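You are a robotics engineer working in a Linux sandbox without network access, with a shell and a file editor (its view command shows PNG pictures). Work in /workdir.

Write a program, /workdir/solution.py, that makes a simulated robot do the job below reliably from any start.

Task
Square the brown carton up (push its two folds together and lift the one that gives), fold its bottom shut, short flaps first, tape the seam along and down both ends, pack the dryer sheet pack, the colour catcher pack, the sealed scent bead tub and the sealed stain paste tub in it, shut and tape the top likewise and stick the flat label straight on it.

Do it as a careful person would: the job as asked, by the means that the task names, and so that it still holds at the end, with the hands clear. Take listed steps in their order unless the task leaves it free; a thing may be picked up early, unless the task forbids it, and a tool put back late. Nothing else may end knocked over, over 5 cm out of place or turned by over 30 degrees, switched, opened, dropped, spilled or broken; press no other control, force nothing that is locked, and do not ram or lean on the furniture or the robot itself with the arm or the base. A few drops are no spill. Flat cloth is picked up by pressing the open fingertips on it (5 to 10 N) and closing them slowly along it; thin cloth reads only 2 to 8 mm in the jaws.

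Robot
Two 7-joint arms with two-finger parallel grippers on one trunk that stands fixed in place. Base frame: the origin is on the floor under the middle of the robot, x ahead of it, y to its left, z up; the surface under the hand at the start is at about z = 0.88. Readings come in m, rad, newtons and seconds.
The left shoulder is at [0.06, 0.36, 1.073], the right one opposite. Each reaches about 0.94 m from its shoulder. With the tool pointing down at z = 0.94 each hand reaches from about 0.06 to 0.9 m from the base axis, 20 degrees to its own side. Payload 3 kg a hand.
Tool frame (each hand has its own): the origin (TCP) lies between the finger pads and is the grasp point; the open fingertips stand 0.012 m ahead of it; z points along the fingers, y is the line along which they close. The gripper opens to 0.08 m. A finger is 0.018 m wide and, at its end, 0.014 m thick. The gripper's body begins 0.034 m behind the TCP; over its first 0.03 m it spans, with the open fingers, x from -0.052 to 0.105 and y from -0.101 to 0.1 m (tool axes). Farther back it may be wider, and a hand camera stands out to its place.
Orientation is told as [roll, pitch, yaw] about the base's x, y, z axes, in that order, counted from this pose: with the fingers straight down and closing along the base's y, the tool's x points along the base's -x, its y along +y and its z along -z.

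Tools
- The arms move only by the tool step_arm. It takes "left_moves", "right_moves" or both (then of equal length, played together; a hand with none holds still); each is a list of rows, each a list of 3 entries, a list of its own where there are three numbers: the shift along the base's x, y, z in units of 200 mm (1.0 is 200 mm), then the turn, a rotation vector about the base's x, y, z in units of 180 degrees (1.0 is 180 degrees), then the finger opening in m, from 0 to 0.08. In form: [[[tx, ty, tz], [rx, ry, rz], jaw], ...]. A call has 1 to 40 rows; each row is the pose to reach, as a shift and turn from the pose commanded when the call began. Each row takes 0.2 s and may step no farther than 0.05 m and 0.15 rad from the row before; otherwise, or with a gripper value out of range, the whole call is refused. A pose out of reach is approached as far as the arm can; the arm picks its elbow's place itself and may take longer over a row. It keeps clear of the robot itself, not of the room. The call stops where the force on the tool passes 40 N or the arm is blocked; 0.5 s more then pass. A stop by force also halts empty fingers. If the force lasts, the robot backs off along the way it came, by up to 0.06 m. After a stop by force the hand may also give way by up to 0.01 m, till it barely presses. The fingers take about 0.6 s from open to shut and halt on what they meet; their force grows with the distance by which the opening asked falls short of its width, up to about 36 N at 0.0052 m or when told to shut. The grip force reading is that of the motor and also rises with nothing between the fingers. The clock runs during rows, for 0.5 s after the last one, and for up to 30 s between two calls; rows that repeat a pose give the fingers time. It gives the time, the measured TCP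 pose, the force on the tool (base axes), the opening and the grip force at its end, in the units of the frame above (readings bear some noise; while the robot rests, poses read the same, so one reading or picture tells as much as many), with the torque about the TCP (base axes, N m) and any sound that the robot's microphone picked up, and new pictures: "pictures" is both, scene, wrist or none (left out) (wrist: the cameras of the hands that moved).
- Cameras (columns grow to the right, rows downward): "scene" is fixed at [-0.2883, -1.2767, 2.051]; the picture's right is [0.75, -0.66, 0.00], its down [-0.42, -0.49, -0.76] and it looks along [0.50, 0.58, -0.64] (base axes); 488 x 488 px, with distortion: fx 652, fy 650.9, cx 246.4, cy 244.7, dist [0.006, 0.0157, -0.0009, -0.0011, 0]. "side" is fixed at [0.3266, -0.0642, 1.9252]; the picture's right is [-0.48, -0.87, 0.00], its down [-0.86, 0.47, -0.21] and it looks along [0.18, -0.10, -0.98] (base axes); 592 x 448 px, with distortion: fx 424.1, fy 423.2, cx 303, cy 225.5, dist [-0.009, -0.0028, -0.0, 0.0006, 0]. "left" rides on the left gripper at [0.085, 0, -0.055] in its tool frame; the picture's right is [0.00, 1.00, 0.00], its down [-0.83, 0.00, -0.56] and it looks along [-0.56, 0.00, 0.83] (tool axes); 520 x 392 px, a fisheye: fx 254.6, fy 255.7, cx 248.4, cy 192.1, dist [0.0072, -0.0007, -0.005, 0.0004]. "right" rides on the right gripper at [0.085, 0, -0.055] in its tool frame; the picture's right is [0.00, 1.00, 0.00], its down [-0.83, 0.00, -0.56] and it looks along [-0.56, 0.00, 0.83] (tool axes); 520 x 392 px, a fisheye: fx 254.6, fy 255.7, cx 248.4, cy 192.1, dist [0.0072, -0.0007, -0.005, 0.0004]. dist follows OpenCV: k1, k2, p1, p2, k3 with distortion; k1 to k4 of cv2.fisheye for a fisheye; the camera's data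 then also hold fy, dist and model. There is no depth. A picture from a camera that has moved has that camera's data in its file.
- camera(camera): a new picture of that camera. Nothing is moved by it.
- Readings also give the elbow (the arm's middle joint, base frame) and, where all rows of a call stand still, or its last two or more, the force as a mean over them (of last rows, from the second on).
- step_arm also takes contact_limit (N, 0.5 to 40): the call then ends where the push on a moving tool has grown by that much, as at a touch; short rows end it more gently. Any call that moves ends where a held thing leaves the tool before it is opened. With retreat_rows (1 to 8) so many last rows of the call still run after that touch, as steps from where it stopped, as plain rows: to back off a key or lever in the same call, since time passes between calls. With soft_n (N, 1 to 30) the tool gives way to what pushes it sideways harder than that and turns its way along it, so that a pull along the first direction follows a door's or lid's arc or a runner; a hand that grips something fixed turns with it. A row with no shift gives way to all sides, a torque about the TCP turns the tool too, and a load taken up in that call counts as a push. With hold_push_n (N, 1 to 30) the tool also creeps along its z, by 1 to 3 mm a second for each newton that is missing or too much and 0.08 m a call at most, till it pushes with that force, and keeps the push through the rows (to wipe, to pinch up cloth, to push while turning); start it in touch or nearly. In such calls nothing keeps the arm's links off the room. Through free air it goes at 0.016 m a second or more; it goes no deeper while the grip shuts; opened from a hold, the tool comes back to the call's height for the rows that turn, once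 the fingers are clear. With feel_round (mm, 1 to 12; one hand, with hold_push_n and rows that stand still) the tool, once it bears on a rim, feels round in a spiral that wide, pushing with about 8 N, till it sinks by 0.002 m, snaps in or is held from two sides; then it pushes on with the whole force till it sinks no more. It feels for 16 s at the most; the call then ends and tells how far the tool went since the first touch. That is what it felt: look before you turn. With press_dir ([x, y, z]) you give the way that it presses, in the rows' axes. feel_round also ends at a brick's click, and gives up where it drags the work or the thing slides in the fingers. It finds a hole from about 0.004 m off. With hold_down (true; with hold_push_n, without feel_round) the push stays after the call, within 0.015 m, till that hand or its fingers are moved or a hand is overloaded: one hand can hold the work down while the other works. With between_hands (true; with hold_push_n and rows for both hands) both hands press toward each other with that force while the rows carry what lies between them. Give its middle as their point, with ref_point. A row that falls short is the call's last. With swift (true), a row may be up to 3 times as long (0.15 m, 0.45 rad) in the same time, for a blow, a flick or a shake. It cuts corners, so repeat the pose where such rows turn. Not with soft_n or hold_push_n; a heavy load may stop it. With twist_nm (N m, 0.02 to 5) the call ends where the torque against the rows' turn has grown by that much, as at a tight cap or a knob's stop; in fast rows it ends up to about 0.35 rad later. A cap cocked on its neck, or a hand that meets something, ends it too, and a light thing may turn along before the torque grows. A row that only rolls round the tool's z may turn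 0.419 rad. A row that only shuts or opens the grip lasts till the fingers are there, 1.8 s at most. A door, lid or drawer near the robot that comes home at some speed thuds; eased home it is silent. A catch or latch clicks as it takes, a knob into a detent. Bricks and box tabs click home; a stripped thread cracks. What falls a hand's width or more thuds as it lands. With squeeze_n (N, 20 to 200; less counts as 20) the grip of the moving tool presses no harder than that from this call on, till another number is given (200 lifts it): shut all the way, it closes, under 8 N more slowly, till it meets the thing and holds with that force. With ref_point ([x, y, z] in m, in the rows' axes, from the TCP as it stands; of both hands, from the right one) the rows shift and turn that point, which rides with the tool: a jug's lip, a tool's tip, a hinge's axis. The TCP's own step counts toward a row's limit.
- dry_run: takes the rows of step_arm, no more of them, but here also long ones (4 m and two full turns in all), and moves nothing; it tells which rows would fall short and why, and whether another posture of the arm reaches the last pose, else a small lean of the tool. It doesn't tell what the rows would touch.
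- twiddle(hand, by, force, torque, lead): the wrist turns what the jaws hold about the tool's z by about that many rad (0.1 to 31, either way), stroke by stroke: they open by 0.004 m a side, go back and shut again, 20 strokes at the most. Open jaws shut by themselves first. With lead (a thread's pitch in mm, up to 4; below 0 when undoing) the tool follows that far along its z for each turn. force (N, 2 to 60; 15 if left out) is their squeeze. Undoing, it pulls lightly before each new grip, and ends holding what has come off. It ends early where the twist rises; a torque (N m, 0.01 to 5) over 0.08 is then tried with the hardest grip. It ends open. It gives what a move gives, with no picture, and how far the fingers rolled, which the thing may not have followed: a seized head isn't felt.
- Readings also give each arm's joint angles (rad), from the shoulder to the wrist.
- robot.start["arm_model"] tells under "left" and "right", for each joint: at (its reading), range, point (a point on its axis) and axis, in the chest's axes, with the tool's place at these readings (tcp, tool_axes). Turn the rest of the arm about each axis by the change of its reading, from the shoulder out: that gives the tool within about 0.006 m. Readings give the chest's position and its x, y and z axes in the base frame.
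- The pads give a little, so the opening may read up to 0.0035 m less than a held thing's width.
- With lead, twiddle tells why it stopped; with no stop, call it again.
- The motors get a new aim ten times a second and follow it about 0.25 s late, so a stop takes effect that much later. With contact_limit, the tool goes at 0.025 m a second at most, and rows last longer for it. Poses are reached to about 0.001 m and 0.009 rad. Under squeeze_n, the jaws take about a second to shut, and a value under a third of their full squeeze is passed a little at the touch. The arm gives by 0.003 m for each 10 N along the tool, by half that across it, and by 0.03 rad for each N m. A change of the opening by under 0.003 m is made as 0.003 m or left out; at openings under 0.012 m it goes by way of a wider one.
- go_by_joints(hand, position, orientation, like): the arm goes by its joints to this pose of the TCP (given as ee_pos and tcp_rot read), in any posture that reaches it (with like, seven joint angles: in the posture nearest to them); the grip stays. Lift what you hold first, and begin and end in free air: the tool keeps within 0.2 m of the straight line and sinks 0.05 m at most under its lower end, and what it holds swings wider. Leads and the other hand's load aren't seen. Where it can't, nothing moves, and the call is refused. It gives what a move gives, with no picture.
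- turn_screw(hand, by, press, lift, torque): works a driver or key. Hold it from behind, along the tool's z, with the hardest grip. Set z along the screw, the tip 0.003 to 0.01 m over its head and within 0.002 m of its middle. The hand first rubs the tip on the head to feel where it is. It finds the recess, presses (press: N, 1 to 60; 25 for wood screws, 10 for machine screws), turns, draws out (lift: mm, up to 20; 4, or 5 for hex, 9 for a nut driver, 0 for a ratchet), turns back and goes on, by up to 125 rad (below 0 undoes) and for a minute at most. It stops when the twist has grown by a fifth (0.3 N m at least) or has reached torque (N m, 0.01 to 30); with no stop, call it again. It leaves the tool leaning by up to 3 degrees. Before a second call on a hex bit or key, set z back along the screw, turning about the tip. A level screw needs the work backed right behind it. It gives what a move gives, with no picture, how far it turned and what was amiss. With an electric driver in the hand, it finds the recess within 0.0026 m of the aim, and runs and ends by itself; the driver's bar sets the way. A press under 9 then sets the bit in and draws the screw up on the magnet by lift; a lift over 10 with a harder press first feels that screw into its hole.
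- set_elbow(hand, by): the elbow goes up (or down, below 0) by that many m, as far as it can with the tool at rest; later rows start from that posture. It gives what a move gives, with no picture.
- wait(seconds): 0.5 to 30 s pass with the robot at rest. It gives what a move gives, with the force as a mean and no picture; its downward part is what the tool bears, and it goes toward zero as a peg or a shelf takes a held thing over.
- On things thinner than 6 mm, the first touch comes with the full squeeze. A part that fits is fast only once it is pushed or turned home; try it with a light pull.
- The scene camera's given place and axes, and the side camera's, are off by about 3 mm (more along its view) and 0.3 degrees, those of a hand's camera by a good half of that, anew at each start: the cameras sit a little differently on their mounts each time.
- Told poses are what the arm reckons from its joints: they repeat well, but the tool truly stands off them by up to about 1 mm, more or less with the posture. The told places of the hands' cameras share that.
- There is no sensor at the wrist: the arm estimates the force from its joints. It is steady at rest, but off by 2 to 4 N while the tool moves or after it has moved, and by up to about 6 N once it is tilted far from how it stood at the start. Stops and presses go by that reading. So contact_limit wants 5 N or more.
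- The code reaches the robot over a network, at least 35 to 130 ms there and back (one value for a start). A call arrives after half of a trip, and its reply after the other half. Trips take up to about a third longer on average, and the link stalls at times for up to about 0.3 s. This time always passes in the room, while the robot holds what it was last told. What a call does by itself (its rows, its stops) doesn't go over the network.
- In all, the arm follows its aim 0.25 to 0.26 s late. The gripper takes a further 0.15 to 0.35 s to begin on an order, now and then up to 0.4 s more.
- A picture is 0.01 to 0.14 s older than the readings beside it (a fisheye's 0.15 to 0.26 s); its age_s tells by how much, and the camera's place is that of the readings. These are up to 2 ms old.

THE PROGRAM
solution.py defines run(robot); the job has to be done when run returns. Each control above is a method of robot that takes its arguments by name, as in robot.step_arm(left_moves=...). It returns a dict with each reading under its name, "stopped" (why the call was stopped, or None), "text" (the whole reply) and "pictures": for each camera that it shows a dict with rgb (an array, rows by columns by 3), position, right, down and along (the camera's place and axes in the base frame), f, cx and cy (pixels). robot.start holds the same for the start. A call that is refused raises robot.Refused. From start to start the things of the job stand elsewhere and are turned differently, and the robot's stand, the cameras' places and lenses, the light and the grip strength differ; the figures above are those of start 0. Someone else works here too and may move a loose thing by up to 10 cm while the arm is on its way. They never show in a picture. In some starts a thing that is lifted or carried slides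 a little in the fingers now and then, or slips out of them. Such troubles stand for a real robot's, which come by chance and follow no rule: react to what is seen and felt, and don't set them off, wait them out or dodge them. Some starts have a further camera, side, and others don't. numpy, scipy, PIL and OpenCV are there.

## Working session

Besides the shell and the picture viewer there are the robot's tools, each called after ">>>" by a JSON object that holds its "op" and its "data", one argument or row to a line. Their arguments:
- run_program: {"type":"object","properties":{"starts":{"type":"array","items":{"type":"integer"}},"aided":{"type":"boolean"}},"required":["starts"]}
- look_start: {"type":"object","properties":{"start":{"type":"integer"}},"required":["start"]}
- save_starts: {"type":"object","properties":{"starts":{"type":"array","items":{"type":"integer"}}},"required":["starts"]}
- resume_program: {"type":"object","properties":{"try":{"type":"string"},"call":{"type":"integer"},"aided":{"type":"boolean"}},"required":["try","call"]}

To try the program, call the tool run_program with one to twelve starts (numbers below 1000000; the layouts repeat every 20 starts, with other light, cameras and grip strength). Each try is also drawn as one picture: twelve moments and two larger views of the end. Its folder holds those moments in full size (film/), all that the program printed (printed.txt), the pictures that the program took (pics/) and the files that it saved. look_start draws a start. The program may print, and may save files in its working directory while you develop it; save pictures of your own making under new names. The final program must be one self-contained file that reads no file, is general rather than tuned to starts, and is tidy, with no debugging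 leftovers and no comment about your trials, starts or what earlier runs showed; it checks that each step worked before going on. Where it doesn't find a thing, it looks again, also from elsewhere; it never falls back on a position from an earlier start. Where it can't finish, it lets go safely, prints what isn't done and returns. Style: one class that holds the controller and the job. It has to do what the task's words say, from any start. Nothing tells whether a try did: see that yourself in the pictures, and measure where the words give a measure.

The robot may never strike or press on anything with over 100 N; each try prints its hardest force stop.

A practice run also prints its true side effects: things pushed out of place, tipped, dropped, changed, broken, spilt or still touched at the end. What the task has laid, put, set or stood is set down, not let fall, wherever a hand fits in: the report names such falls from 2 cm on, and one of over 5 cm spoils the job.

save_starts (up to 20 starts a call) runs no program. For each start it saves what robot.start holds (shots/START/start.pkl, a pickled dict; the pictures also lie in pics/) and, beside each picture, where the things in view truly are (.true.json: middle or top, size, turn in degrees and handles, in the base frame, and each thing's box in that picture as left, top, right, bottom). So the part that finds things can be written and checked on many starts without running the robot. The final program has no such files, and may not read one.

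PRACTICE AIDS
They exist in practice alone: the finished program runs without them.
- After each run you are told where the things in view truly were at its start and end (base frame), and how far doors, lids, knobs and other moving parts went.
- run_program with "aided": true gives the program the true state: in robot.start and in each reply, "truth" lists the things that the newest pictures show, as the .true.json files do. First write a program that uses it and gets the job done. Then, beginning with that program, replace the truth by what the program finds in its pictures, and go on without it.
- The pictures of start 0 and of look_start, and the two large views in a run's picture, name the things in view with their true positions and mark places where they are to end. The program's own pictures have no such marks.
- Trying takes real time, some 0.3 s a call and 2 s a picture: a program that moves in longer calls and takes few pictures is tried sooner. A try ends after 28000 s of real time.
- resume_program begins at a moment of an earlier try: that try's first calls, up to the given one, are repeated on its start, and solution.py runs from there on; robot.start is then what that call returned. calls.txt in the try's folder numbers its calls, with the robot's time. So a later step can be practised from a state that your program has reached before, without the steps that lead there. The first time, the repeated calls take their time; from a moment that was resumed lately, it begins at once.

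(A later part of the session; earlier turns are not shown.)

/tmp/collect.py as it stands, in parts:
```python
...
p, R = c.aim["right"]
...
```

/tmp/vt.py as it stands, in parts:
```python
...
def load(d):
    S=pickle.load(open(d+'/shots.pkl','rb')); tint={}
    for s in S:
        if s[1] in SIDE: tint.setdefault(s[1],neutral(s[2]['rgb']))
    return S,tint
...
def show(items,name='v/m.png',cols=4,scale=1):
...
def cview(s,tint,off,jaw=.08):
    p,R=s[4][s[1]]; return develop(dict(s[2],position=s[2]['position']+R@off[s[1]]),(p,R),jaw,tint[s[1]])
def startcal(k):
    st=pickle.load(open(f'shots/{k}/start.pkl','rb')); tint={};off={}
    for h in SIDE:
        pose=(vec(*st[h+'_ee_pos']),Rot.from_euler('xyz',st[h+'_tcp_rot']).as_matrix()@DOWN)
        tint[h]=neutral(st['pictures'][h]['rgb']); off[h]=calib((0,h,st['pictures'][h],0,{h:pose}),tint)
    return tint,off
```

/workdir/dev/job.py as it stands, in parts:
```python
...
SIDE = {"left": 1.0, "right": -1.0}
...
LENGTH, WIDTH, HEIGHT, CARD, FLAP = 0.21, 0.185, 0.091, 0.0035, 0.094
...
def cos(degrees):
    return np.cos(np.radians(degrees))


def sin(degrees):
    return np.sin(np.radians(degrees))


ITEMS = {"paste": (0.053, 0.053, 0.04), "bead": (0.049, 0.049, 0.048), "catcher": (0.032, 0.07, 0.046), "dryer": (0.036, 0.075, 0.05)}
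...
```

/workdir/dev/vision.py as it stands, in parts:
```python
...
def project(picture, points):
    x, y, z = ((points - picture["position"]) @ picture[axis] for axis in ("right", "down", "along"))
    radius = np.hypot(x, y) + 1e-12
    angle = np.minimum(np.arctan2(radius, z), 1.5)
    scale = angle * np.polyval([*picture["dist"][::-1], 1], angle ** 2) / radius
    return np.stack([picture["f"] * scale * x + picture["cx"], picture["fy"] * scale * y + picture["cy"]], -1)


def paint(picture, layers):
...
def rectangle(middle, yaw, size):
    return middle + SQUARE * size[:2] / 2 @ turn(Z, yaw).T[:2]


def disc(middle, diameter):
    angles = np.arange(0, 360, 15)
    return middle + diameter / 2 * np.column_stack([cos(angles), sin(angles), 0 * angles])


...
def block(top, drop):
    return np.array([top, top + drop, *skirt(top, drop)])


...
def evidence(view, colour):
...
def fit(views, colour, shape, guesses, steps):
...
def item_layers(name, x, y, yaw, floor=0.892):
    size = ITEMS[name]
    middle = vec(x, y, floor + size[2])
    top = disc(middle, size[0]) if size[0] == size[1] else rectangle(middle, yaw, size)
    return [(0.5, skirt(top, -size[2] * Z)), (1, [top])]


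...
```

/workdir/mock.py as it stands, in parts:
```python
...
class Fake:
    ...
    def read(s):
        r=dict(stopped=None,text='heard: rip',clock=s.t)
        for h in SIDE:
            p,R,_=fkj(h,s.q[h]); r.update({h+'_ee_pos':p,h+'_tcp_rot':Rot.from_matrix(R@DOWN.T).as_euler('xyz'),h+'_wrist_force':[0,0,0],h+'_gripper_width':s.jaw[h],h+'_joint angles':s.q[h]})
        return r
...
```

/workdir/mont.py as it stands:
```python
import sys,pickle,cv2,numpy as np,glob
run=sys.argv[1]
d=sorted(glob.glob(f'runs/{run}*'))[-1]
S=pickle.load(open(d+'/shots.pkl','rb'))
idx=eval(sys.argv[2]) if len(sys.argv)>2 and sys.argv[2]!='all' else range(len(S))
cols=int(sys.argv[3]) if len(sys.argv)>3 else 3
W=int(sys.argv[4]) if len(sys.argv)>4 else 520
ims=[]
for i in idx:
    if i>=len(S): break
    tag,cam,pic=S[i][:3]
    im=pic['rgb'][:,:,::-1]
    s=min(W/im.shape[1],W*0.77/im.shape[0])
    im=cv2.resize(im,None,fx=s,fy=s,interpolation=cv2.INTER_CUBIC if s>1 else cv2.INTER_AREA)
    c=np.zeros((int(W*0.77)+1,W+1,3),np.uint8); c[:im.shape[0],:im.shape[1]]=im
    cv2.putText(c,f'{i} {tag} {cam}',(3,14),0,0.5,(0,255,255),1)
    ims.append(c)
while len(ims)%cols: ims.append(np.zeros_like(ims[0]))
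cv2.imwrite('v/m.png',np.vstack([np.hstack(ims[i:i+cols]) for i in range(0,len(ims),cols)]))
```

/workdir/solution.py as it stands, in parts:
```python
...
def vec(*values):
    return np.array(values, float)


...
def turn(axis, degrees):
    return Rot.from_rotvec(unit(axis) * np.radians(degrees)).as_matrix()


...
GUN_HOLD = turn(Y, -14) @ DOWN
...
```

View /workdir/v/m.png

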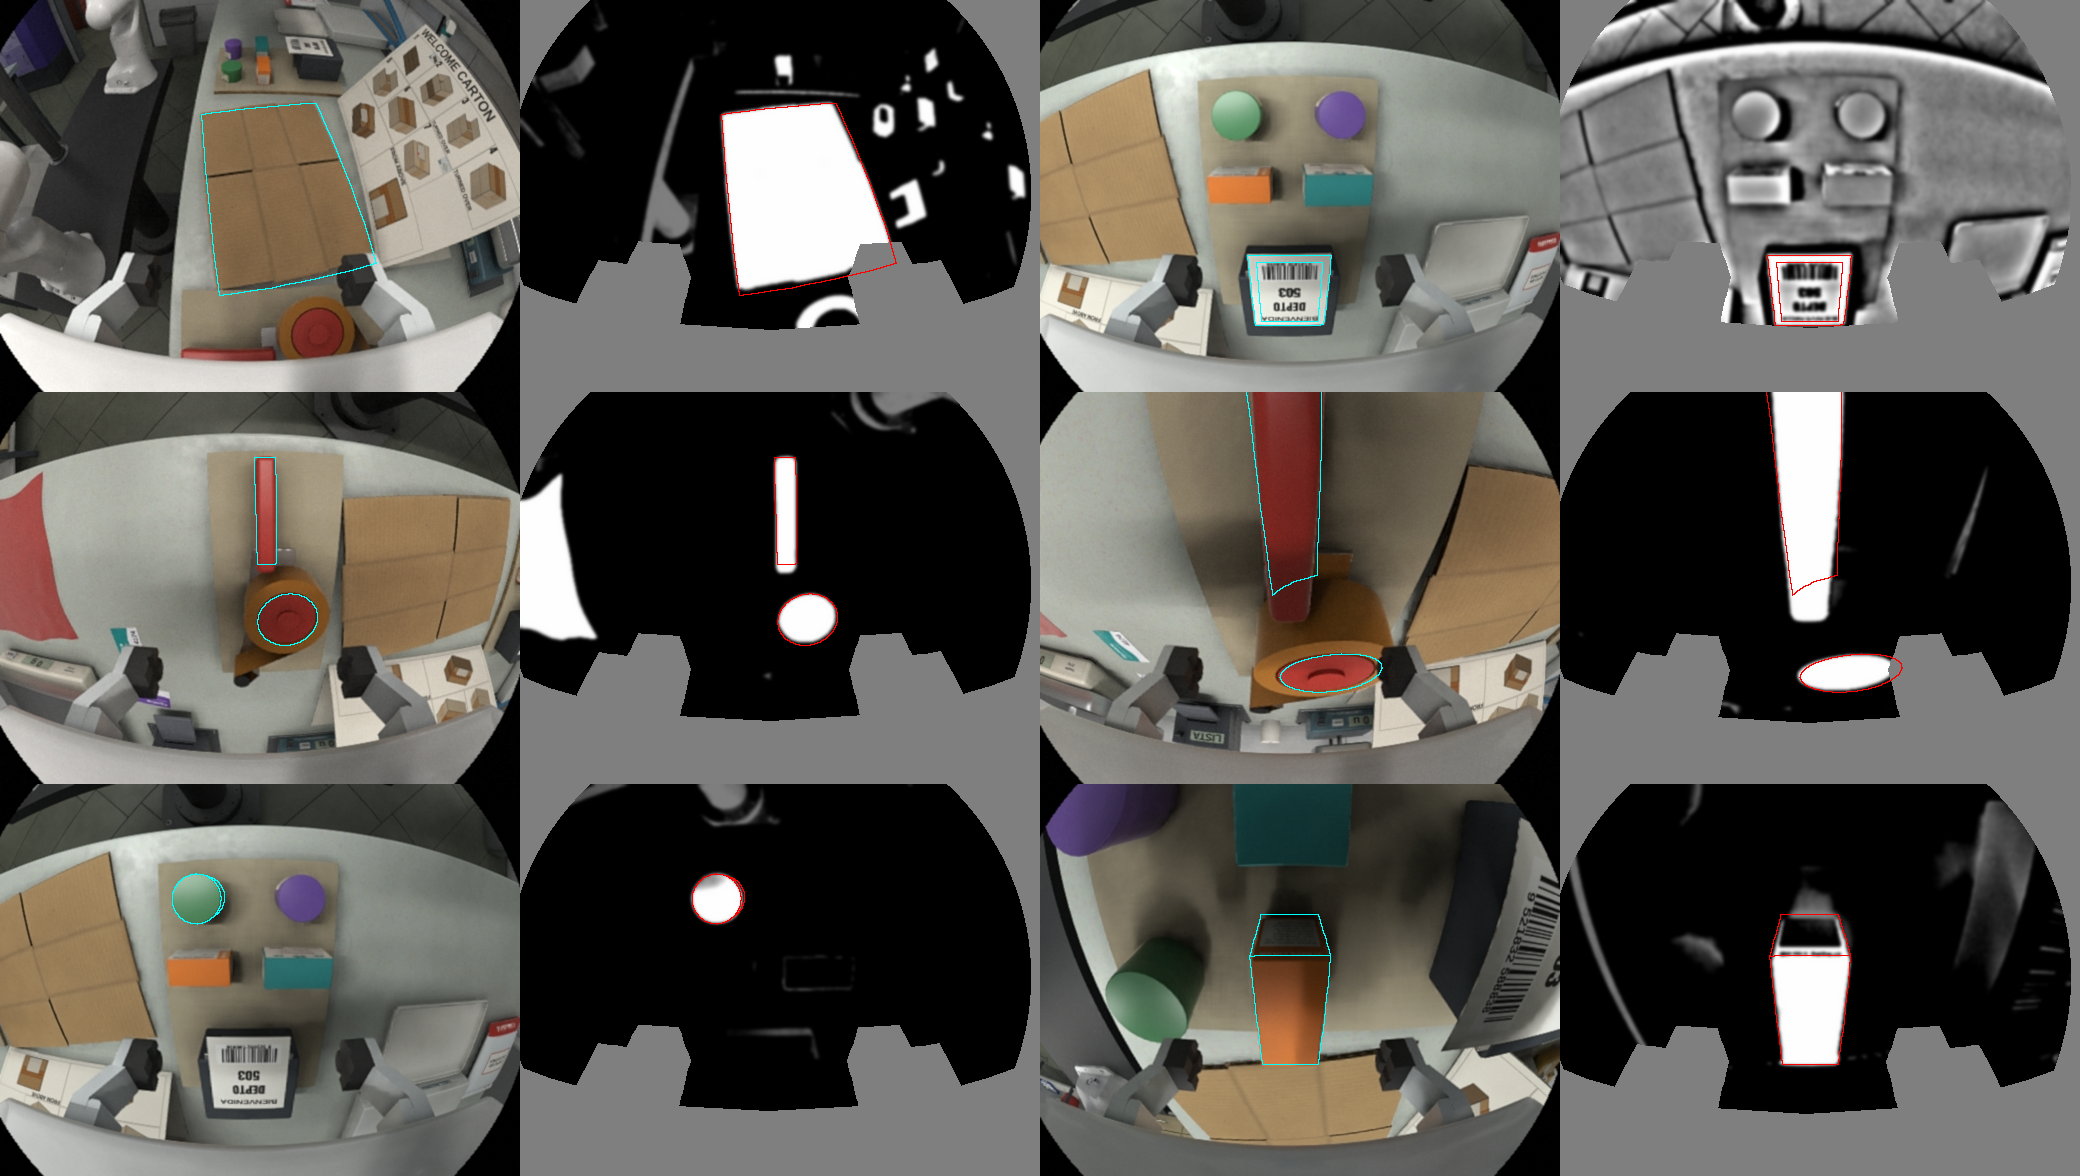

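```bash
cd /workdir; cat > /tmp/t6.py <<'E'
exec(open('/tmp/vt.py').read())
def gun(o,yaw,d):
    G=turn(Z,yaw); x0,x1,w,z0,z1,D,h,hy=d
    return [(1,block(rectangle(o+G@vec((x0+x1)/2,.034,z1),yaw,(x1-x0,w)),(z0-z1)*Z)),(1,[disc(o+G@vec(-.104,hy,h),D)])]
M=[]
for d in sorted(glob.glob('runs/064*')):
    k=int(d.split('start')[1]); S,_=load(d); tint,off=startcal(k)
    for s in S[3:5]:
        t=s[3]['red tape gun']; v=cview(s,tint,off); M.append((v,evidence(v,'red'),t['centre']-turn(Z,t['yaw'])@vec(-.1405,.0515,0),t['yaw']))
    out=[]
    for s in S[5:7]:
        t=s[3].get('red tape gun'); p,R=s[4]['right']
        if t: out.append((np.round(1000*GUN_HOLD@R.T@(t['centre']-p)),t['tilt'],round(t['yaw']-np.degrees(np.arctan2(-R[1,0],-R[0,0])))))
    print(k,out)
d=np.array([-.294,-.16,.022,-.012,.012,.076,.026,.059])
sc=lambda d:sum(np.vdot(paint(v,gun(o,y,d)),e) for v,e,o,y in M); top=sc(d)
for st in (.002,.001,.0005):
    for rep in range(4):
        for m in np.vstack([np.eye(8),-np.eye(8)]):
            t=sc(d+st*m)
            if t>top: top=t; d=d+st*m
print(1000*d)
for k,rng in ((1,range(19,25)),(6,range(25,31)),(5,range(19,25)),(4,range(25,31))):
    S,_=load('runs/064_start%d'%k)
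    for i in rng:
        s=S[i]; t=[t for n,t in s[3].items() if s[0].split()[-1] in n]
        print(k,i,s[0],1000*s[4]['left'][0],[(x['centre'],x['yaw'],x['tilt']) for x in t])
E
python3 /tmp/t6.py; python3 mont.py 064_start1/ "[20,21,22,23]" 4 480; cp v/m.png v/m1.png; python3 mont.py 064_start6 "[26,27,28,29]" 4 480; cp v/m.png v/m2.png;python3 mont.py 064_start5 "[20,21,22,23]" 4 480; python3 -c "
import cv2,numpy as np
cv2.imwrite('v/m.png',np.vstack([cv2.imread('v/m%s.png'%k) for k in ('1','2','')]))"; grep -n "def script" -A45 runs/064_start1/solution.py 2>/dev/null | head -70; ls runs/064_start1
```

```text
0 [(array([46., 19., -1.]), 0, 0), (array([45., 18., -1.]), 51, 10)]
1 [(array([45., 17.,  0.]), 0, 0), (array([45., 18.,  0.]), 51, 10)]
10 [(array([44., 18., -3.]), 4, 0), (array([46., 17., -2.]), 53, 14)]
12 [(array([46., 17.,  1.]), 0, 0), (array([45., 18.,  1.]), 51, 10)]
13 [(array([45., 17.,  0.]), 0, 0), (array([46., 16.,  1.]), 51, 10)]
2 [(array([45., 17.,  0.]), 0, 0), (array([45., 17.,  1.]), 51, 10)]
3 [(array([46., 18., -0.]), 0, 0), (array([45., 17., -0.]), 51, 11)]
4 [(array([47., 16.,  0.]), 0, 0), (array([47., 17.,  0.]), 51, 10)]
5 [(array([45., 17., -0.]), 0, 0), (array([45., 17.,  0.]), 51, 11)]
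6 [(array([47., 17.,  0.]), 0, 0), (array([47., 17.,  0.]), 51, 11)]
7 [(array([45., 18., -1.]), 0, 0), (array([45., 17., -0.]), 51, 11)]
8 [(array([45., 17., -0.]), 0, 0), (array([45., 17.,  0.]), 51, 10)]
[-292.  -164.    20.    -8.    14.5   70.5   24.5   60.5]
1 19 catcher [ 390.   125.1 1084.6] [([0.47, 0.015, 0.915], -90.0, 0)]
1 20 catcher [ 469.9   14.7 1100.3] [([0.47, 0.015, 0.915], -90.0, 0)]
1 21 catcher [470.3  15.  998. ] [([0.47, 0.015, 0.915], -90.0, 0)]
1 22 catcher [470.   14.9 967.9] [([0.527, 0.026, 0.915], -101.0, 0)]
1 23 carry catcher [ 470.2   15.6 1037.4] [([0.502, 0.028, 0.908], -88.0, 90)]
1 24 carry catcher [ 469.9   15.4 1037.2] [([0.502, 0.028, 0.908], -88.0, 90)]
6 25 dryer [ 519.7  114.5 1087.2] [([0.52, 0.225, 0.917], -90.0, 0)]
6 26 dryer [ 520.4  224.1 1099.9] [([0.52, 0.225, 0.917], -90.0, 0)]
6 27 dryer [520.2 224.3 996.8] [([0.579, 0.192, 0.917], -81.0, 0)]
6 28 dryer [552.9 206.5 979.5] [([0.579, 0.192, 0.917], -81.0, 0)]
6 29 carry dryer [ 578.8  192.8 1037.3] [([0.579, 0.192, 0.917], -81.0, 0)]
6 30 carry dryer [ 578.4  192.7 1036.3] [([0.579, 0.192, 0.917], -81.0, 0)]
5 19 catcher [ 489.9  125.3 1084.2] [([0.57, 0.015, 0.915], -90.0, 0)]
5 20 catcher [ 570.5   15.1 1099.7] [([0.57, 0.015, 0.915], -90.0, 0)]
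5 21 catcher [570.3  14.8 996.1] [([0.57, 0.015, 0.915], -90.0, 0)]
5 22 catcher [570.1  14.8 967. ] [([0.57, 0.015, 0.915], -90.0, 0)]
5 23 carry catcher [ 569.8   15.2 1037.6] [([0.57, 0.015, 0.915], -90.0, 0)]
5 24 carry catcher [ 570.1   15.2 1037. ] [([0.57, 0.015, 0.915], -90.0, 0)]
4 25 dryer [ 469.4   14.6 1087.4] [([0.47, 0.125, 0.917], -90.0, 0)]
4 26 dryer [ 469.8  125.7 1099.9] [([0.47, 0.125, 0.917], -90.0, 0)]
4 27 dryer [470.3 124.6 997.2] [([0.47, 0.125, 0.917], -90.0, 0)]
4 28 dryer [470.3 124.7 967.4] [([0.47, 0.125, 0.917], -90.0, 0)]
4 29 carry dryer [ 469.9  125.3 1037.4] [([0.47, 0.124, 0.917], -90.0, 0)]
4 30 carry dryer [ 469.9  125.1 1037. ] [([0.47, 0.124, 0.917], -90.0, 0)]
638:def script(c):
639-    c.strict = False
640-    if not hasattr(c, "spot"):
641-        for k, o in (("dryer sheet pack", (.02, .395)), ("sealed stain paste tub", (-.06, .285))):
642-            if k in c.truth:
643-                c.spot = vec(*(vec(*c.truth[k]["centre"][:2]) - o), 0.88)
644-    def inhand(hand, name):
645-        T = {t["name"]: t for t in c.snap(hand, "carry " + name).get("truth", [])}
646-        t = [t for k, t in T.items() if name in k]
647-        p, R = c.measured(hand)
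648-        print("   in hand", name, [(np.round(1000 * R.T @ (vec(*t["centre"]) - p)), t["yaw"], t["tilt"]) for t in t], c.now[hand + "_gripper_width"], c.now[hand + "_grip_force"])
649-    c.stand_back()
650-    c.find_flat()
651-    c.go(left=(c.spot + vec(0, 0.34, 0.24), turn(Y, 15) @ DOWN))
652-    c.snap("left", "supplies")
653-    c.take_gun()
654-    inhand("right", "gun")
655-    p, R = c.aim["right"]
656-    c.go(right=[(p + vec(0, 0.1, 0.05), turn(Z, 55) @ tool(X - Z, Y + Z / 2))], hold=10)
657-    inhand("right", "gun")
658-    c.return_gun()
659-    for name in ITEMS:
660-        hand, s = "left", 1
661-        middle, yaw = c.find_item(name, hand)
662-        width, length, height = ITEMS[name]
663-        flat = length > width
664-        grip = max(height - 0.006, 0.045 * flat)
665-        c.go(left=(vec(*middle[:2], 1.1), turn(Z, -90 if flat else -60) @ DOWN, 0.08))
666-        for up in (0.06, 0.03):
667-            middle, yaw = c.find_item(name, hand)
668-            R = turn(Z, yaw - 90 if flat else -60) @ DOWN
669-            p = middle + (grip - height / 2) * Z
670-            c.go(left=(p + up * Z, R))
671-        c.find_item(name, hand)
672-        c.go(left=(p, None, width + 0.022), speed=0.05, hold=1)
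673-        c.go(left=(None, None, 0.0), hold=2, squeeze_n=20)
674-        c.go(left=(p + 0.1 * Z,))
675-        inhand("left", name)
676-        c.go(left=[(p + vec(0, -0.2, 0.13),), (p + 0.1 * Z,)])
677-        inhand("left", name)
678-        c.go(left=(p + 0.03 * Z,))
679-        c.go(left=(p + 0.002 * Z,), speed=0.03)
680-        c.go(left=(None, None, width + 0.02), hold=2)
681-        c.go(left=(p + 0.15 * Z, None, 0.08))
682-
calls.txt
film
film.png
log.pkl
pics
printed.txt
shots.pkl
solution.py
states.pklTraceback (most recent call last):
  File "/workdir/mont.py", line 4, in <module>
    S=pickle.load(open(d+'/shots.pkl','rb'))
                  ~~~~^^^^^^^^^^^^^^^^^^^^^
NotADirectoryError: [Errno 20] Not a directory: 'runs/064_start1/states.pkl/shots.pkl'
Traceback (most recent call last):
  File "<string>", line 3, in <module>
    cv2.imwrite('v/m.png',np.vstack([cv2.imread('v/m%s.png'%k) for k in ('1','2','')]))
                          ~~~~~~~~~^^^^^^^^^^^^^^^^^^^^^^^^^^^^^^^^^^^^^^^^^^^^^^^^^^^
ValueError: all the input array dimensions except for the concatenation axis must match exactly, but along dimension 1, the array at index 0 has size 2080 and the array at index 1 has size 1924
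```

View /workdir/v/m.png

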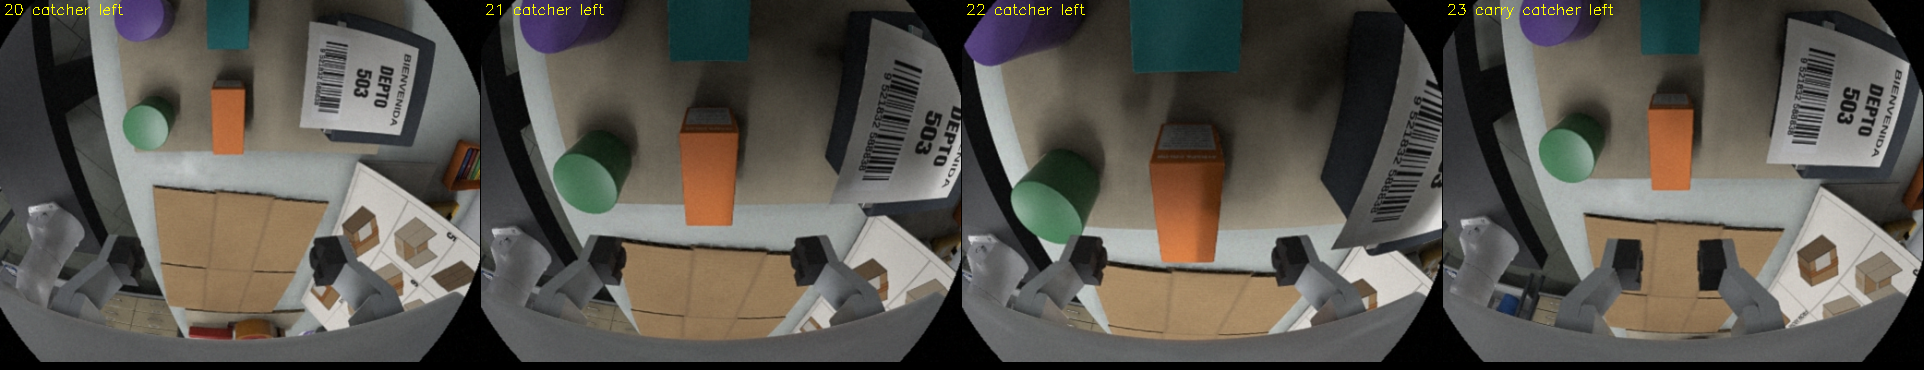

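```bash
cd /workdir; sed -i "s|^d=sorted.*|import os\nd='runs/'+run if os.path.isdir('runs/'+run) else sorted(glob.glob(f'runs/{run}*'))[-1]|" mont.py; python3 mont.py 064_start1 "[20,21,22,23]" 4 480; cp v/m.png v/m1.png; python3 mont.py 064_start6 "[26,27,28,29]" 4 480; python3 -c "
import cv2,numpy as np
cv2.imwrite('v/m.png',np.vstack([cv2.imread('v/m%s.png'%k) for k in ('1','')]))"; cat runs/064_start1/calls.txt | sed -n 55,66p | cut -c1-200; grep -n "catcher\|dryer\|left the" runs/064_start5/printed.txt | cut -c1-200; tail -22 runs/064_start6/printed.txt | cut -c1-300
```

```text
55 77.0 s step_arm
56 77.2 s camera
57 78.9 s step_arm
58 79.1 s camera
59 80.3 s step_arm
60 80.5 s camera
61 81.4 s step_arm
62 81.5 s camera
63 83.0 s step_arm
64 86.3 s step_arm
65 87.5 s step_arm
66 87.7 s camera
10:   [31] stopped in row 3 (left hand): the held thing left the tool; the commanded pose is now the measured one
19:    catcher [0.57, 0.015, 0.915] -90.0 0
20:    catcher [0.57, 0.015, 0.915] -90.0 0
21:    catcher [0.57, 0.015, 0.915] -90.0 0
22:    catcher [0.57, 0.015, 0.915] -90.0 0
23:   [65] stopped in row 3 (left hand): the held thing left the tool; the commanded pose is now the measured one
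24:   in hand catcher [(array([ -0.,  -0., 123.]), -90.0, 0)] 0.0254 0.0
25:   in hand catcher [(array([ -0.,   0., 122.]), -90.0, 0)] 0.0 3.1
26:    dryer [0.57, 0.125, 0.917] -90.0 0
27:    dryer [0.57, 0.125, 0.917] -90.0 0
28:    dryer [0.57, 0.125, 0.917] -90.0 0
29:    dryer [0.57, 0.125, 0.917] -90.0 0
30:   in hand dryer [(array([-0.,  1., 20.]), -90.0, 0)] 0.0351 17.0
31:   in hand dryer [(array([ 0.,  0., 20.]), -90.0, 0)] 0.0351 17.6
    bead [0.44, 0.225, 0.916] -90.0 0
    bead [0.44, 0.225, 0.916] -90.0 0
    bead [0.44, 0.225, 0.916] -90.0 0
    bead [0.44, 0.225, 0.916] -90.0 0
   in hand bead [(array([ 1., -0., 17.]), -90.0, 0)] 0.048 17.3
   in hand bead [(array([ 0.,  0., 17.]), -90.0, 0)] 0.048 17.3
    catcher [0.52, 0.115, 0.915] -90.0 0
    catcher [0.52, 0.115, 0.915] -90.0 0
    catcher [0.52, 0.115, 0.915] -90.0 0
    catcher [0.52, 0.115, 0.915] -90.0 0
   in hand catcher [(array([ 0., -0., 21.]), -90.0, 1)] 0.031 16.7
   in hand catcher [(array([ 1., -0., 22.]), -90.0, 0)] 0.031 17.0
    dryer [0.52, 0.225, 0.917] -90.0 0
    dryer [0.52, 0.225, 0.917] -90.0 0
    dryer [0.579, 0.192, 0.917] -81.0 0
   [78] stopped in row 2 (left hand): the force on the tool passed its limit at 44 N (the readings are from after the stop); the commanded pose is now the measured one
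    dryer [0.579, 0.192, 0.917] -81.0 0
   [80] stopped in row 4 (left hand): the force on the tool passed its limit at 48 N (the readings are from after the stop); the commanded pose is now the measured one
   in hand dryer [(array([  0.,  -2., 120.]), -81.0, 0)] 0.0 22.0
   in hand dryer [(array([ -1.,  -3., 119.]), -81.0, 0)] 0.0 22.2
   [86] stopped in row 2 (left hand): the force on the tool passed its limit at 44 N (the readings are from after the stop); the commanded pose is now the measured one
   [87] stopped in row 5 (left hand): the force on the tool passed its limit at 50 N (the readings are from after the stop); the commanded pose is now the measured one
```

View /workdir/v/m.png

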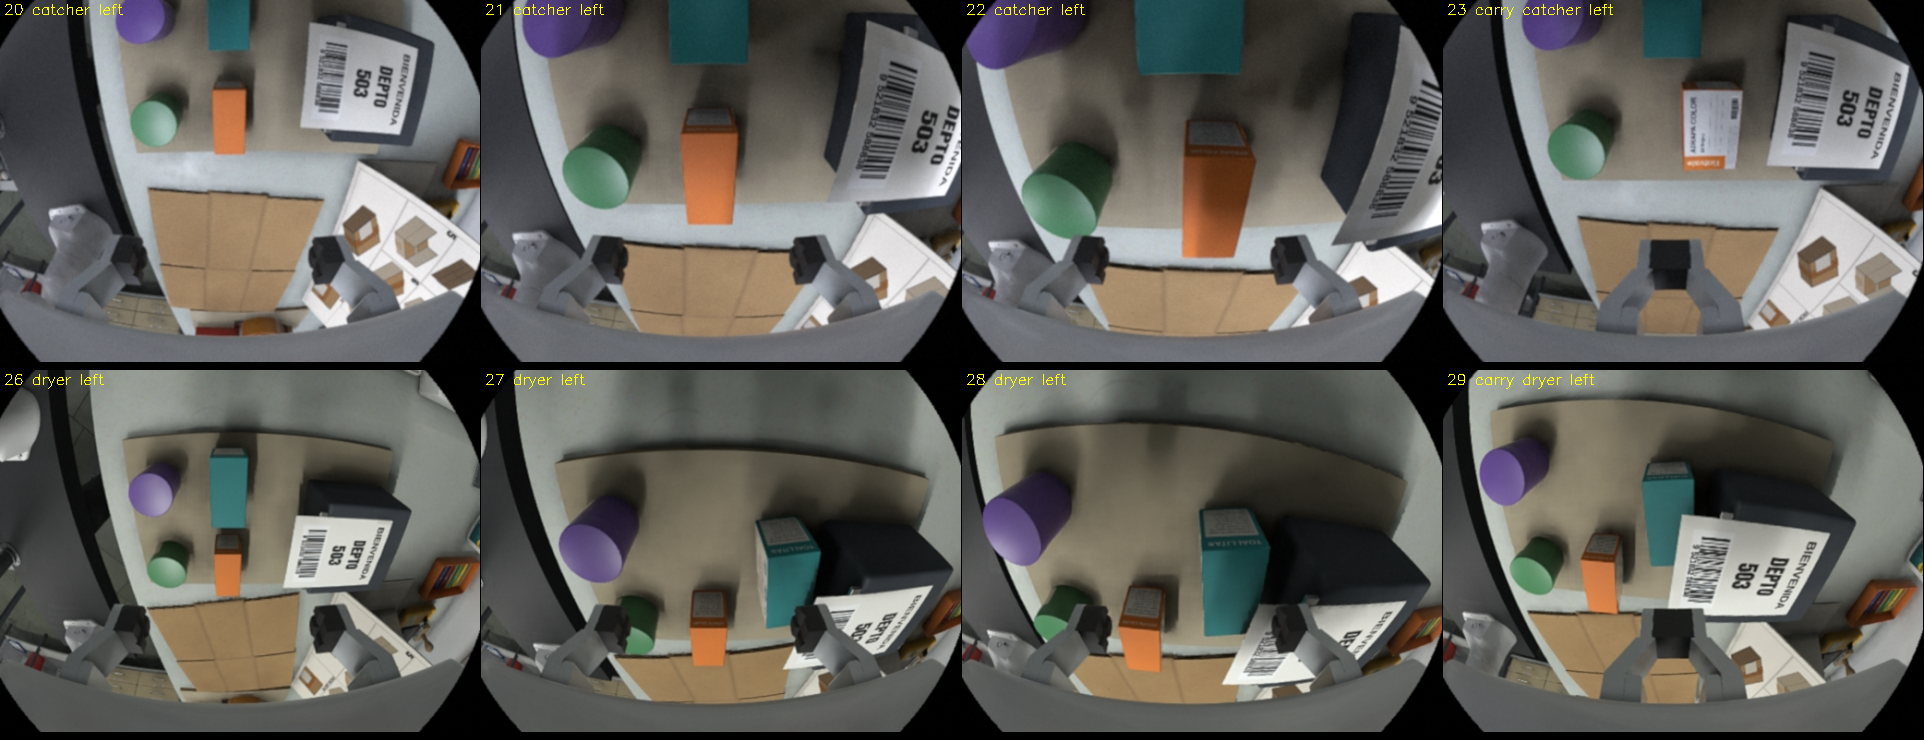

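```bash
cd /workdir
grep -A14 "by wall" runs/062_start9/printed.txt | cut -c1-150 | head -34; grep -h "in hand" runs/064*/printed.txt | grep -v gun | awk '{$NF="";print}' | sed 's/array//' | sort | uniq -c | sort -k4,4 -k1,1nr | awk '{printf "%s;", $0}' | tr -s ' ' | cut -c1-3500
cat > /tmp/t7.py <<'E'
exec(open('/tmp/vt.py').read())
np.set_printoptions(precision=2)
tint,off=startcal(9)
def at(v,P):
    uv=project(v,np.array(P)).astype(np.float32); return cv2.remap(v['chroma'].astype(np.float32),uv[None,:,0],uv[None,:,1],cv2.INTER_LINEAR)[0]
for d,ids in (('062',(43,53,54,55,56,103)),('063',(9,10))):
    S,_=load('runs/%s_start9'%d)
    for i in ids:
        T={}; [T.update(s[3]) for s in S[i-(S[i][1]=='right'):][:2]]
        b=T['brown carton']; yaw=(b['yaw']+90+90)%180-90; up=np.sign(b['centre'][2]-.97)
        c=vec(*b['centre'])+turn(Z,b['yaw'])@Y*(WIDTH+CARD)/2*up+(HEIGHT+CARD)/2*Z; v=cview(S[i],tint,off); s=SIDE[S[i][1]]
        f=lambda L:at(v,[c+turn(Z,yaw)@p for p in L])@vec(cos(62),sin(62))
        print(d,i,'wall',f([(0,s*.1085,-z) for z in np.arange(.01,.08,.01)]),'beside',f([(.05,s*.1085,-z) for z in (.01,.03,.05)]),'lid',f([(0,y,0) for y in np.arange(-.09,.1,.03)]))
S,_=load('runs/062_start9'); items=[]
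for i in (81,82,83):
    v=cview(S[i],tint,off)
    for n in ITEMS:
        t=[t for k,t in S[i][3].items() if n in k]
        if not t: continue
        c=t[0]['centre']; yaw=t[0]['yaw']%180-90; f=ITEMS[n][0]!=ITEMS[n][1]; sh=lambda *a:item_layers(n,*a,.887)
        r,q=fit([v],n,sh,[(c[0]+x,c[1]+y,yaw) for x in np.arange(-.1,.1,.02) for y in np.arange(-.1,.1,.02)],(.004,.004,4*f)); print(i,n,1000*(r[:2]-c[:2]),'%.2f'%q,c[2])
        if n=='catcher' and i<83: items.append((v,n,sh(*r)))
show(items)
E
python3 /tmp/t7.py
```

```text
[104] by wall [0.547, -0.214, 1.019] -50.0 90 a=89.9 bB=90 fB=90 lB=90 rB=90 F [ 1.  0. 21.] [-1. -1. -2.] err [ 1  1 10] [-1 -1  0] gun [47. 17.  0.]
[104]  t=212.5
     l p=[ 0.5968 -0.1241  1.0806] F=[0.8, 0.1, 21.4] T=[-0.21, -0.11, -0.07] w=0.0798 q=[-1.49 -0.8   1.8   1.74  1.66  1.23  1.49]
     r p=[ 0.7914 -0.3605  1.143 ] F=[-1.2, -1.1, -1.6] T=[-0.35, 0.31, 0.3] w=0.0220 q=[-0.05  0.33 -0.14  1.77  1.7   1.02  1.7 ]
   [105] heard: rip
[105] wall None None None a=0.0  F [ 0. -0. 22.] [ 4. -6. -3.] err [ 2  1 10] [ 0 -4  0]
   [106] heard: rip, rip
[107] lid [0.547, -0.214, 1.019] -50.0 90 a=89.9 bB=90 fB=90 lB=90 rB=90 F [ 0. -0. 21.] [-1. -2.  9.] err [ 1  1 10] [-1 -1  3] gun [47. 17. -0.] 0.0
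   [109] heard: rip, rip
[109] top None None None a=0.0  F [ 2. -0.  0.] [ 0. -2.  8.] err [-1 -1 -1] [-1 -1  2]
[109]  t=227.4
     l p=[0.596  0.0933 1.199 ] F=[2.1, -0.3, 0.4] T=[0.02, -0.11, -0.16] w=0.0798 q=[-1.42 -0.5   1.39  1.9   1.36  1.56  1.3 ]
     r p=[ 0.638  -0.1776  1.256 ] F=[0.0, -2.0, 8.5] T=[0.31, 0.54, 0.39] w=0.0220 q=[ 0.19 -0.23  0.09  2.18  1.8   0.47  1.41]
   [110] heard: snap
[116] shut [0.547, -0.214, 1.019] -50.0 90 a=89.9 bB=90 fB=90 lB=90 rB=90 F [ 2. -1.  0.] [-0.  1.  1.] err [-1 -1 -1] [0 0 0] gun [279.  70. -65.] 0.
--
[144] by wall [0.683, -0.084, 1.019] 136.0 90 a=89.9 bB=90 fB=90 ft=2 lB=90 rB=90 F [ 1.  0. 20.] [-0. -2. -1.] err [ 2  1 10] [0 0 0] gun [44. 17.  1
[144]  t=311.7
     l p=[ 0.5942 -0.1238  1.0806] F=[0.9, 0.3, 20.5] T=[0.04, -0.03, 0.0] w=0.0798 q=[-1.55 -0.65  1.95  1.75  1.53  1.1   1.49]
     r p=[ 0.8112 -0.3392  1.1428] F=[-0.1, -1.7, -1.2] T=[-0.4, 0.19, 0.41] w=0.0220 q=[-0.09  0.42 -0.08  1.65  1.63  1.09  1.74]
   [145] heard: rip
[145] wall None None None a=0.0  F [ 0.  1. 19.] [ 3. -5. -2.] err [ 2  1 10] [ 1 -3  0]
   [146] heard: rip, rip
[147] lid [0.682, -0.085, 1.019] 136.0 90 a=89.9 bB=90 fB=90 ft=1 lB=90 rB=90 F [ 1.  0. 20.] [-0. -2.  5.] err [ 2  1 10] [-1  0  1] gun [45. 17. -0.
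   [149] heard: rip, rip
[149] top None None None a=0.0  F [ 1. -1. -0.] [ 0. -2.  6.] err [0 0 0] [ 0 -1  2]
[149]  t=326.6
     l p=[0.5971 0.0938 1.2003] F=[1.3, -1.0, -0.1] T=[0.19, -0.18, -0.1] w=0.0798 q=[-1.3  -0.23  1.42  1.91  1.14  1.34  1.36]
     r p=[ 0.6399 -0.1742  1.2551] F=[0.2, -1.5, 6.0] T=[-0.01, 0.54, 0.36] w=0.0220 q=[ 0.13 -0.22  0.1   2.17  1.73  0.61  1.43]
   [150] heard: snap
== turn_upright 154
--
[313] by wall [0.549, -0.216, 0.927] 132.0 90 a=89.8 bB=90 bt=90 fB=90 ft=90 lt=90 rt=90 F [ 1.  0. 20.] [-1. -0. -2.] err [ 2  2 10] [-1 -1  1] gun [
[313]  t=667.9
 4 in hand bead [(([ 1., -0., 18.]), -90.0, 0)] 0.0479 ; 3 in hand bead [(([ 0., -0., 18.]), -90.0, 0)] 0.0479 ; 2 in hand bead [(([ 0., 0., 18.]), -90.0, 0)] 0.0479 ; 2 in hand bead [(([-0., 0., 17.]), -90.0, 0)] 0.0478 ; 1 in hand bead [(([ 0., -0., 18.]), -90.0, 0)] 0.0478 ; 1 in hand bead [(([ 0., -1., 18.]), -90.0, 0)] 0.0479 ; 1 in hand bead [(([ 0., 0., 17.]), -90.0, 0)] 0.0479 ; 1 in hand bead [(([ 0., 0., 17.]), -90.0, 0)] 0.048 ; 1 in hand bead [(([ 1., -0., 17.]), -90.0, 0)] 0.048 ; 1 in hand bead [(([-0., -0., 18.]), -90.0, 0)] 0.0478 ; 1 in hand bead [(([-0., -0., 18.]), -90.0, 0)] 0.048 ; 1 in hand bead [(([-0., -0., 19.]), -90.0, 0)] 0.0478 ; 1 in hand bead [(([-0., 0., 18.]), -90.0, 0)] 0.0478 ; 1 in hand bead [(([-0., 0., 18.]), -90.0, 0)] 0.0479 ; 1 in hand bead [(([-0., 1., 17.]), -90.0, 0)] 0.048 ; 1 in hand bead [(([-0., 1., 18.]), -90.0, 0)] 0.048 ; 1 in hand bead [(([-1., 0., 18.]), -90.0, 0)] 0.048 ; 2 in hand catcher [(([ 0., -0., 21.]), -90.0, 0)] 0.0308 ; 2 in hand catcher [(([ 0., 0., 22.]), -90.0, 0)] 0.0308 ; 1 in hand catcher [(([ -0., -0., 123.]), -90.0, 0)] 0.0254 ; 1 in hand catcher [(([ -0., 0., 122.]), -90.0, 0)] 0.0 ; 1 in hand catcher [(([ 0., -0., 21.]),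 -90.0, 1)] 0.031 ; 1 in hand catcher [(([ 0., -0., 22.]), -90.0, 0)] 0.0309 ; 1 in hand catcher [(([ 0., -0., 22.]), -90.0, 1)] 0.0308 ; 1 in hand catcher [(([ 0., -1., 21.]), -90.0, 1)] 0.0308 ; 1 in hand catcher [(([ 0., 0., 22.]), -90.0, 0)] 0.0309 ; 1 in hand catcher [(([ 0., 0., 22.]), -90.0, 0)] 0.031 ; 1 in hand catcher [(([ 0., 0., 23.]), -90.0, 0)] 0.0309 ; 1 in hand catcher [(([ 1., -0., 22.]), -90.0, 0)] 0.0308 ; 1 in hand catcher [(([ 1., -0., 22.]), -90.0, 0)] 0.031 ; 1 in hand catcher [(([ 1., -1., 21.]), -90.0, 0)] 0.0308 ; 1 in hand catcher [(([ 1., 0., 22.]), -90.0, 0)] 0.0308 ; 1 in hand catcher [(([ 1., 0., 22.]), -90.0, 0)] 0.031 ; 1 in hand catcher [(([ 1., 0., 23.]), -90.0, 0)] 0.031 ; 1 in hand catcher [(([ 1., 1., 21.]), -90.0, 0)] 0.0309 ; 1 in hand catcher [(([ 12., 32., 129.]), -88.0, 90)] 0.0 ; 1 in hand catcher [(([ 13., 32., 129.]), -88.0, 90)] 0.0 ; 1 in hand catcher [(([-0., -0., 22.]), -90.0, 0)] 0.031 ; 1 in hand catcher [(([-0., 0., 22.]), -90.0, 0)] 0.0308 ; 2 in hand dryer [(([ 0., -0., 20.]), -90.0, 0)] 0.035 ; 1 in hand dryer [(([ -1., -3., 119.]), -81.0, 0)] 0.0 ; 1 in hand dryer [(([ -1., 0., 120.]), -90.0, 0)] 0.0 ; 1 in hand dryer [(([ -2., -0., 120.]), -90.0, 0)] 0.0293 ; 1 in hand dryer [(([ 0., -0., 19.]), -90.0, 0)] 0.0348 ; 1 in hand dryer [(([ 0., -0., 20.]), -90.0, 0)] 0.0351 ; 1 in hand dryer [(([ 0., -2., 120.]), -81.0, 0)] 0.0 ; 1 in hand dryer [(([ 0., 0., 19.]), -90.0, 0)] 0.035 ; 1 in hand dryer [(([ 0., 0., 20.]), -90.0, 0)] 0.0349 ; 1 in hand dryer [(([ 0., 0., 20.]), -90.0, 0)] 0.035 ; 1 in hand dryer [(([ 0., 0., 20.]), -90.0, 0)] 0.0351 ; 1 in hand dryer [(([ 0., 1., 20.]), -90.0, 0)] 0.0351 ; 1 in hand dryer [(([ 1., -0., 20.]), -90.0, 0)] 0.0347 ; 1 in hand dryer [(([ 1., 0., 20.]), -90.0, 0)] 0.0347 ; 1 in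 hand dryer [(([ 1., 0., 20.]), -90.0, 0)] 0.0351 ; 1 in hand dryer [(([-0., -0., 19.]), -90.0, 0)] 0.035 ; 1 in hand dryer [(([-0., -1., 19.]), -90.0, 0)] 0.0348 ; 1 in hand dryer [(([-0., -1., 20.]), -90.0, 0)] 0.035 ; 1 in hand dryer [(([-0., 0., 20.]), -90.0, 0)] 0.0349 ; 1 in hand dryer [(([-0., 0., 21.]), -90.0, 0)] 0.0351 ; 1 in hand dryer [(([-0., 1., 20.]), -90.0, 0)] 0.0351 ; 1 in hand dryer [(([-1., -0., 20.]), -90.0, 0)] 0.0348 ; 1 in hand dryer [(([-1., -0., 21.]), -90.0,
062 43 wall [0.36 0.33 0.32 0.34 0.35 0.43 0.45 0.45] beside [0.46 0.43 0.45] lid [1.06 1.09 1.07 1.04 1.   0.42 0.38]
062 53 wall [0.56 0.49 0.41 0.37 0.36 0.36 0.37 0.36] beside [0.4  0.37 0.37] lid [1.03 1.02 0.98 0.89 0.74 0.47 0.21]
062 54 wall [0.28 0.25 0.27 0.3  0.35 0.45 0.45 0.46] beside [0.42 0.43 0.42] lid [1.06 1.03 1.07 1.04 0.99 0.99 0.97]
062 55 wall [0.61 0.55 0.57 0.51 0.54 0.52 0.46 0.45] beside [0.46 0.44 0.44] lid [0.99 0.98 0.96 0.93 0.89 0.82 0.74]
062 56 wall [0.73 0.73 0.67 0.65 0.64 0.44 0.39 0.42] beside [0.43 0.42 0.43] lid [0.98 1.01 1.07 1.04 1.05 1.   1.03]
062 103 wall [0.36 0.34 0.33 0.33 0.33 0.3  0.29 0.21] beside [0.42 0.44 0.39] lid [1.04 0.99 1.   1.01 1.03 0.48 0.37]
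063 9 wall [0.3  0.27 0.26 0.26 0.26 0.25 0.24 0.21] beside [0.4  0.38 0.39] lid [1.03 1.   0.93 0.81 0.66 0.43 0.23]
063 10 wall [0.4  0.33 0.32 0.32 0.33 0.35 0.35 0.31] beside [0.44 0.42 0.4 ] lid [0.98 1.01 1.03 1.04 0.99 0.98 1.  ]
81 paste [-1.87  3.13] 0.68 0.907
81 bead [-1.38 -0.75] 0.65 0.911
81 catcher [ 1.87 -4.  ] 0.68 0.91
81 dryer [-0.25  2.25] 0.76 0.912
82 paste [0.12 1.5 ] 0.69 0.907
82 bead [-2.   -0.87] 0.63 0.911
82 catcher [ 1.75 -0.25] 0.71 0.91
82 dryer [ 0.13 -0.12] 0.76 0.912
83 paste [-3.75  4.  ] 0.66 0.907
83 bead [-3.25  4.75] 0.52 0.911
83 catcher [-0.87  6.  ] 0.75 0.91
83 dryer [-1.25  4.  ] 0.75 0.912
```

View /workdir/v/m.png

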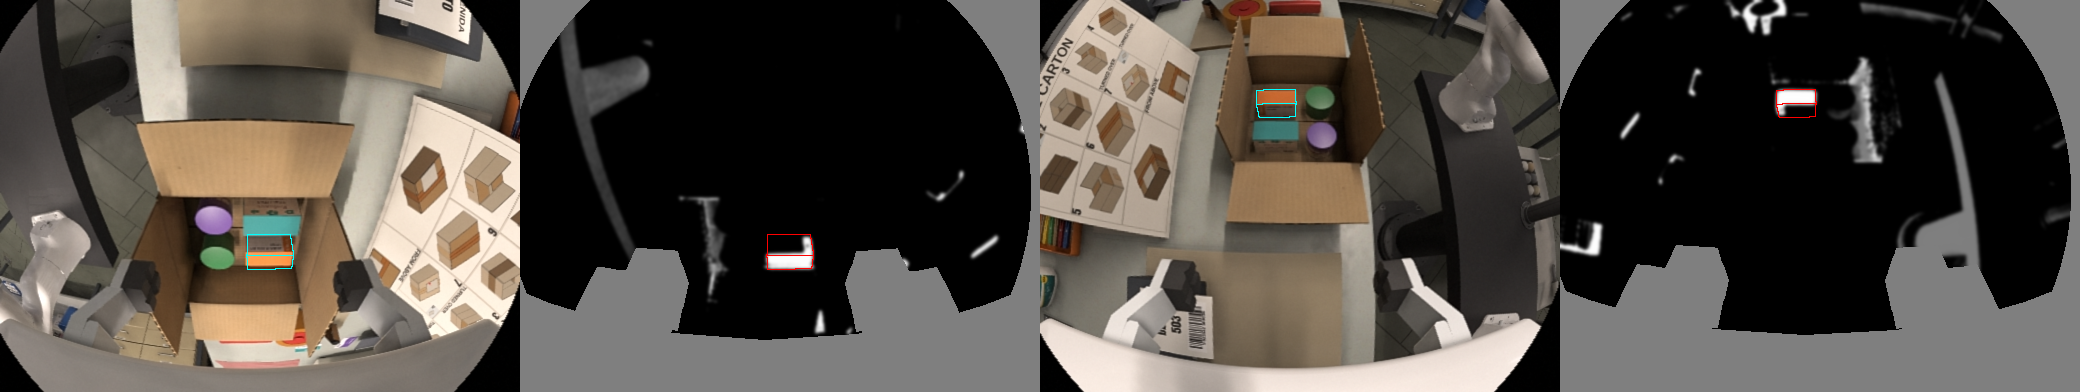

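```bash
cd /workdir; sed -n '/stick_label/,$p' runs/063_start9/printed.txt | cut -c1-220 | tail -22; tail -14 runs/063_start9/printed.txt | cut -c1-220; python3 - <<'E'
import pickle,cv2,numpy as np
S=pickle.load(open('runs/063_start9/shots.pkl','rb'))
a=cv2.resize(S[14][2]['rgb'][100:340,140:400,::-1],None,fx=3,fy=3,interpolation=cv2.INTER_CUBIC)
S=pickle.load(open('runs/062_start9/shots.pkl','rb'))
b=cv2.resize(S[5][2]['rgb'][230:350,200:360,::-1][::-1,::-1],None,fx=6,fy=6,interpolation=cv2.INTER_CUBIC)
cv2.imwrite('v/m.png',np.hstack([(255*(a/255.)**.6).astype(np.uint8),b]))
E
```

```text
     l p=[0.5966 0.0952 1.2004] F=[1.2, -0.2, -1.5] T=[-0.06, -0.16, -0.1] w=0.0794 q=[-1.28 -0.22  1.41  1.92  1.13  1.34  1.37]
     r p=[ 0.6402 -0.1736  1.163 ] F=[-0.4, -2.3, 9.8] T=[0.08, 0.68, 0.36] w=0.0220 q=[ 0.26 -0.13 -0.02  2.26  1.98  0.62  1.12]
   [361] heard: snap
[367] shut [0.687, -0.086, 0.927] -46.0 90 a=89.8 bt=90 ft=90 lt=90 rt=90 F [ 2. -1. -0.] [-0.  0.  1.] err [0 1 0] [ 0 -1 -1] gun [280.  71. -60.] 0.0801
[370] pressed None None None a=0.0  F [ 1. -1. -0.] [-4. -1. 10.] err [-1  1  0] [1 0 6]
[377] shut [0.603, -0.059, 0.927] -11.0 90 a=89.8 bt=90 ft=90 lt=90 rt=90 F [ 0. -1.  0.] [-1. -2.  1.] err [0 1 0] [-2 -1  0] gun [281.  71. -62.] 0.0801
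[378]  t=847.1
     l p=[0.6569 0.174  1.1202] F=[2.0, 0.7, 0.8] T=[-0.3, 0.34, -0.11] w=0.0794 q=[ 0.21 -0.02  0.02  2.19 -1.47  0.18  0.03]
     r p=[ 0.5953 -0.4274  1.2002] F=[-0.3, -0.6, -0.7] T=[-0.08, 0.09, -0.02] w=0.0801 q=[-0.15  0.08 -0.28  1.75  0.8   1.71  1.09]
    label [0.757, 0.173, 0.967] -90.0 [ 0.3514 -0.1069 -0.0073]
[383] pinched [0.603, -0.059, 0.927] -11.0 90 a=89.8 bt=90 fB=90 ft=90 rt=90 F [4. 1. 7.] [-1. -0. -0.] err [2 0 7] [-2 -2  0] gun [280.  72. -62.] 0.0801
[389] shut [0.603, -0.059, 0.927] -11.0 90 a=89.8 bt=90 fB=90 ft=90 lB=90 lt=90 rt=90 F [ 4. -1.  1.] [ 0. -1. -0.] err [ 0 -1  0] [-2 -2  0]
[402] shut [0.603, -0.059, 0.927] -11.0 90 a=89.8 bB=90 bt=90 fB=90 ft=90 lt=90 rt=90 F [2. 1. 1.] [ 0. -0.  0.] err [0 0 0] [-1 -1  0]
    label [0.597, -0.106, 0.975] -102.0 [ 0.047  -0.0031  0.0007]
```

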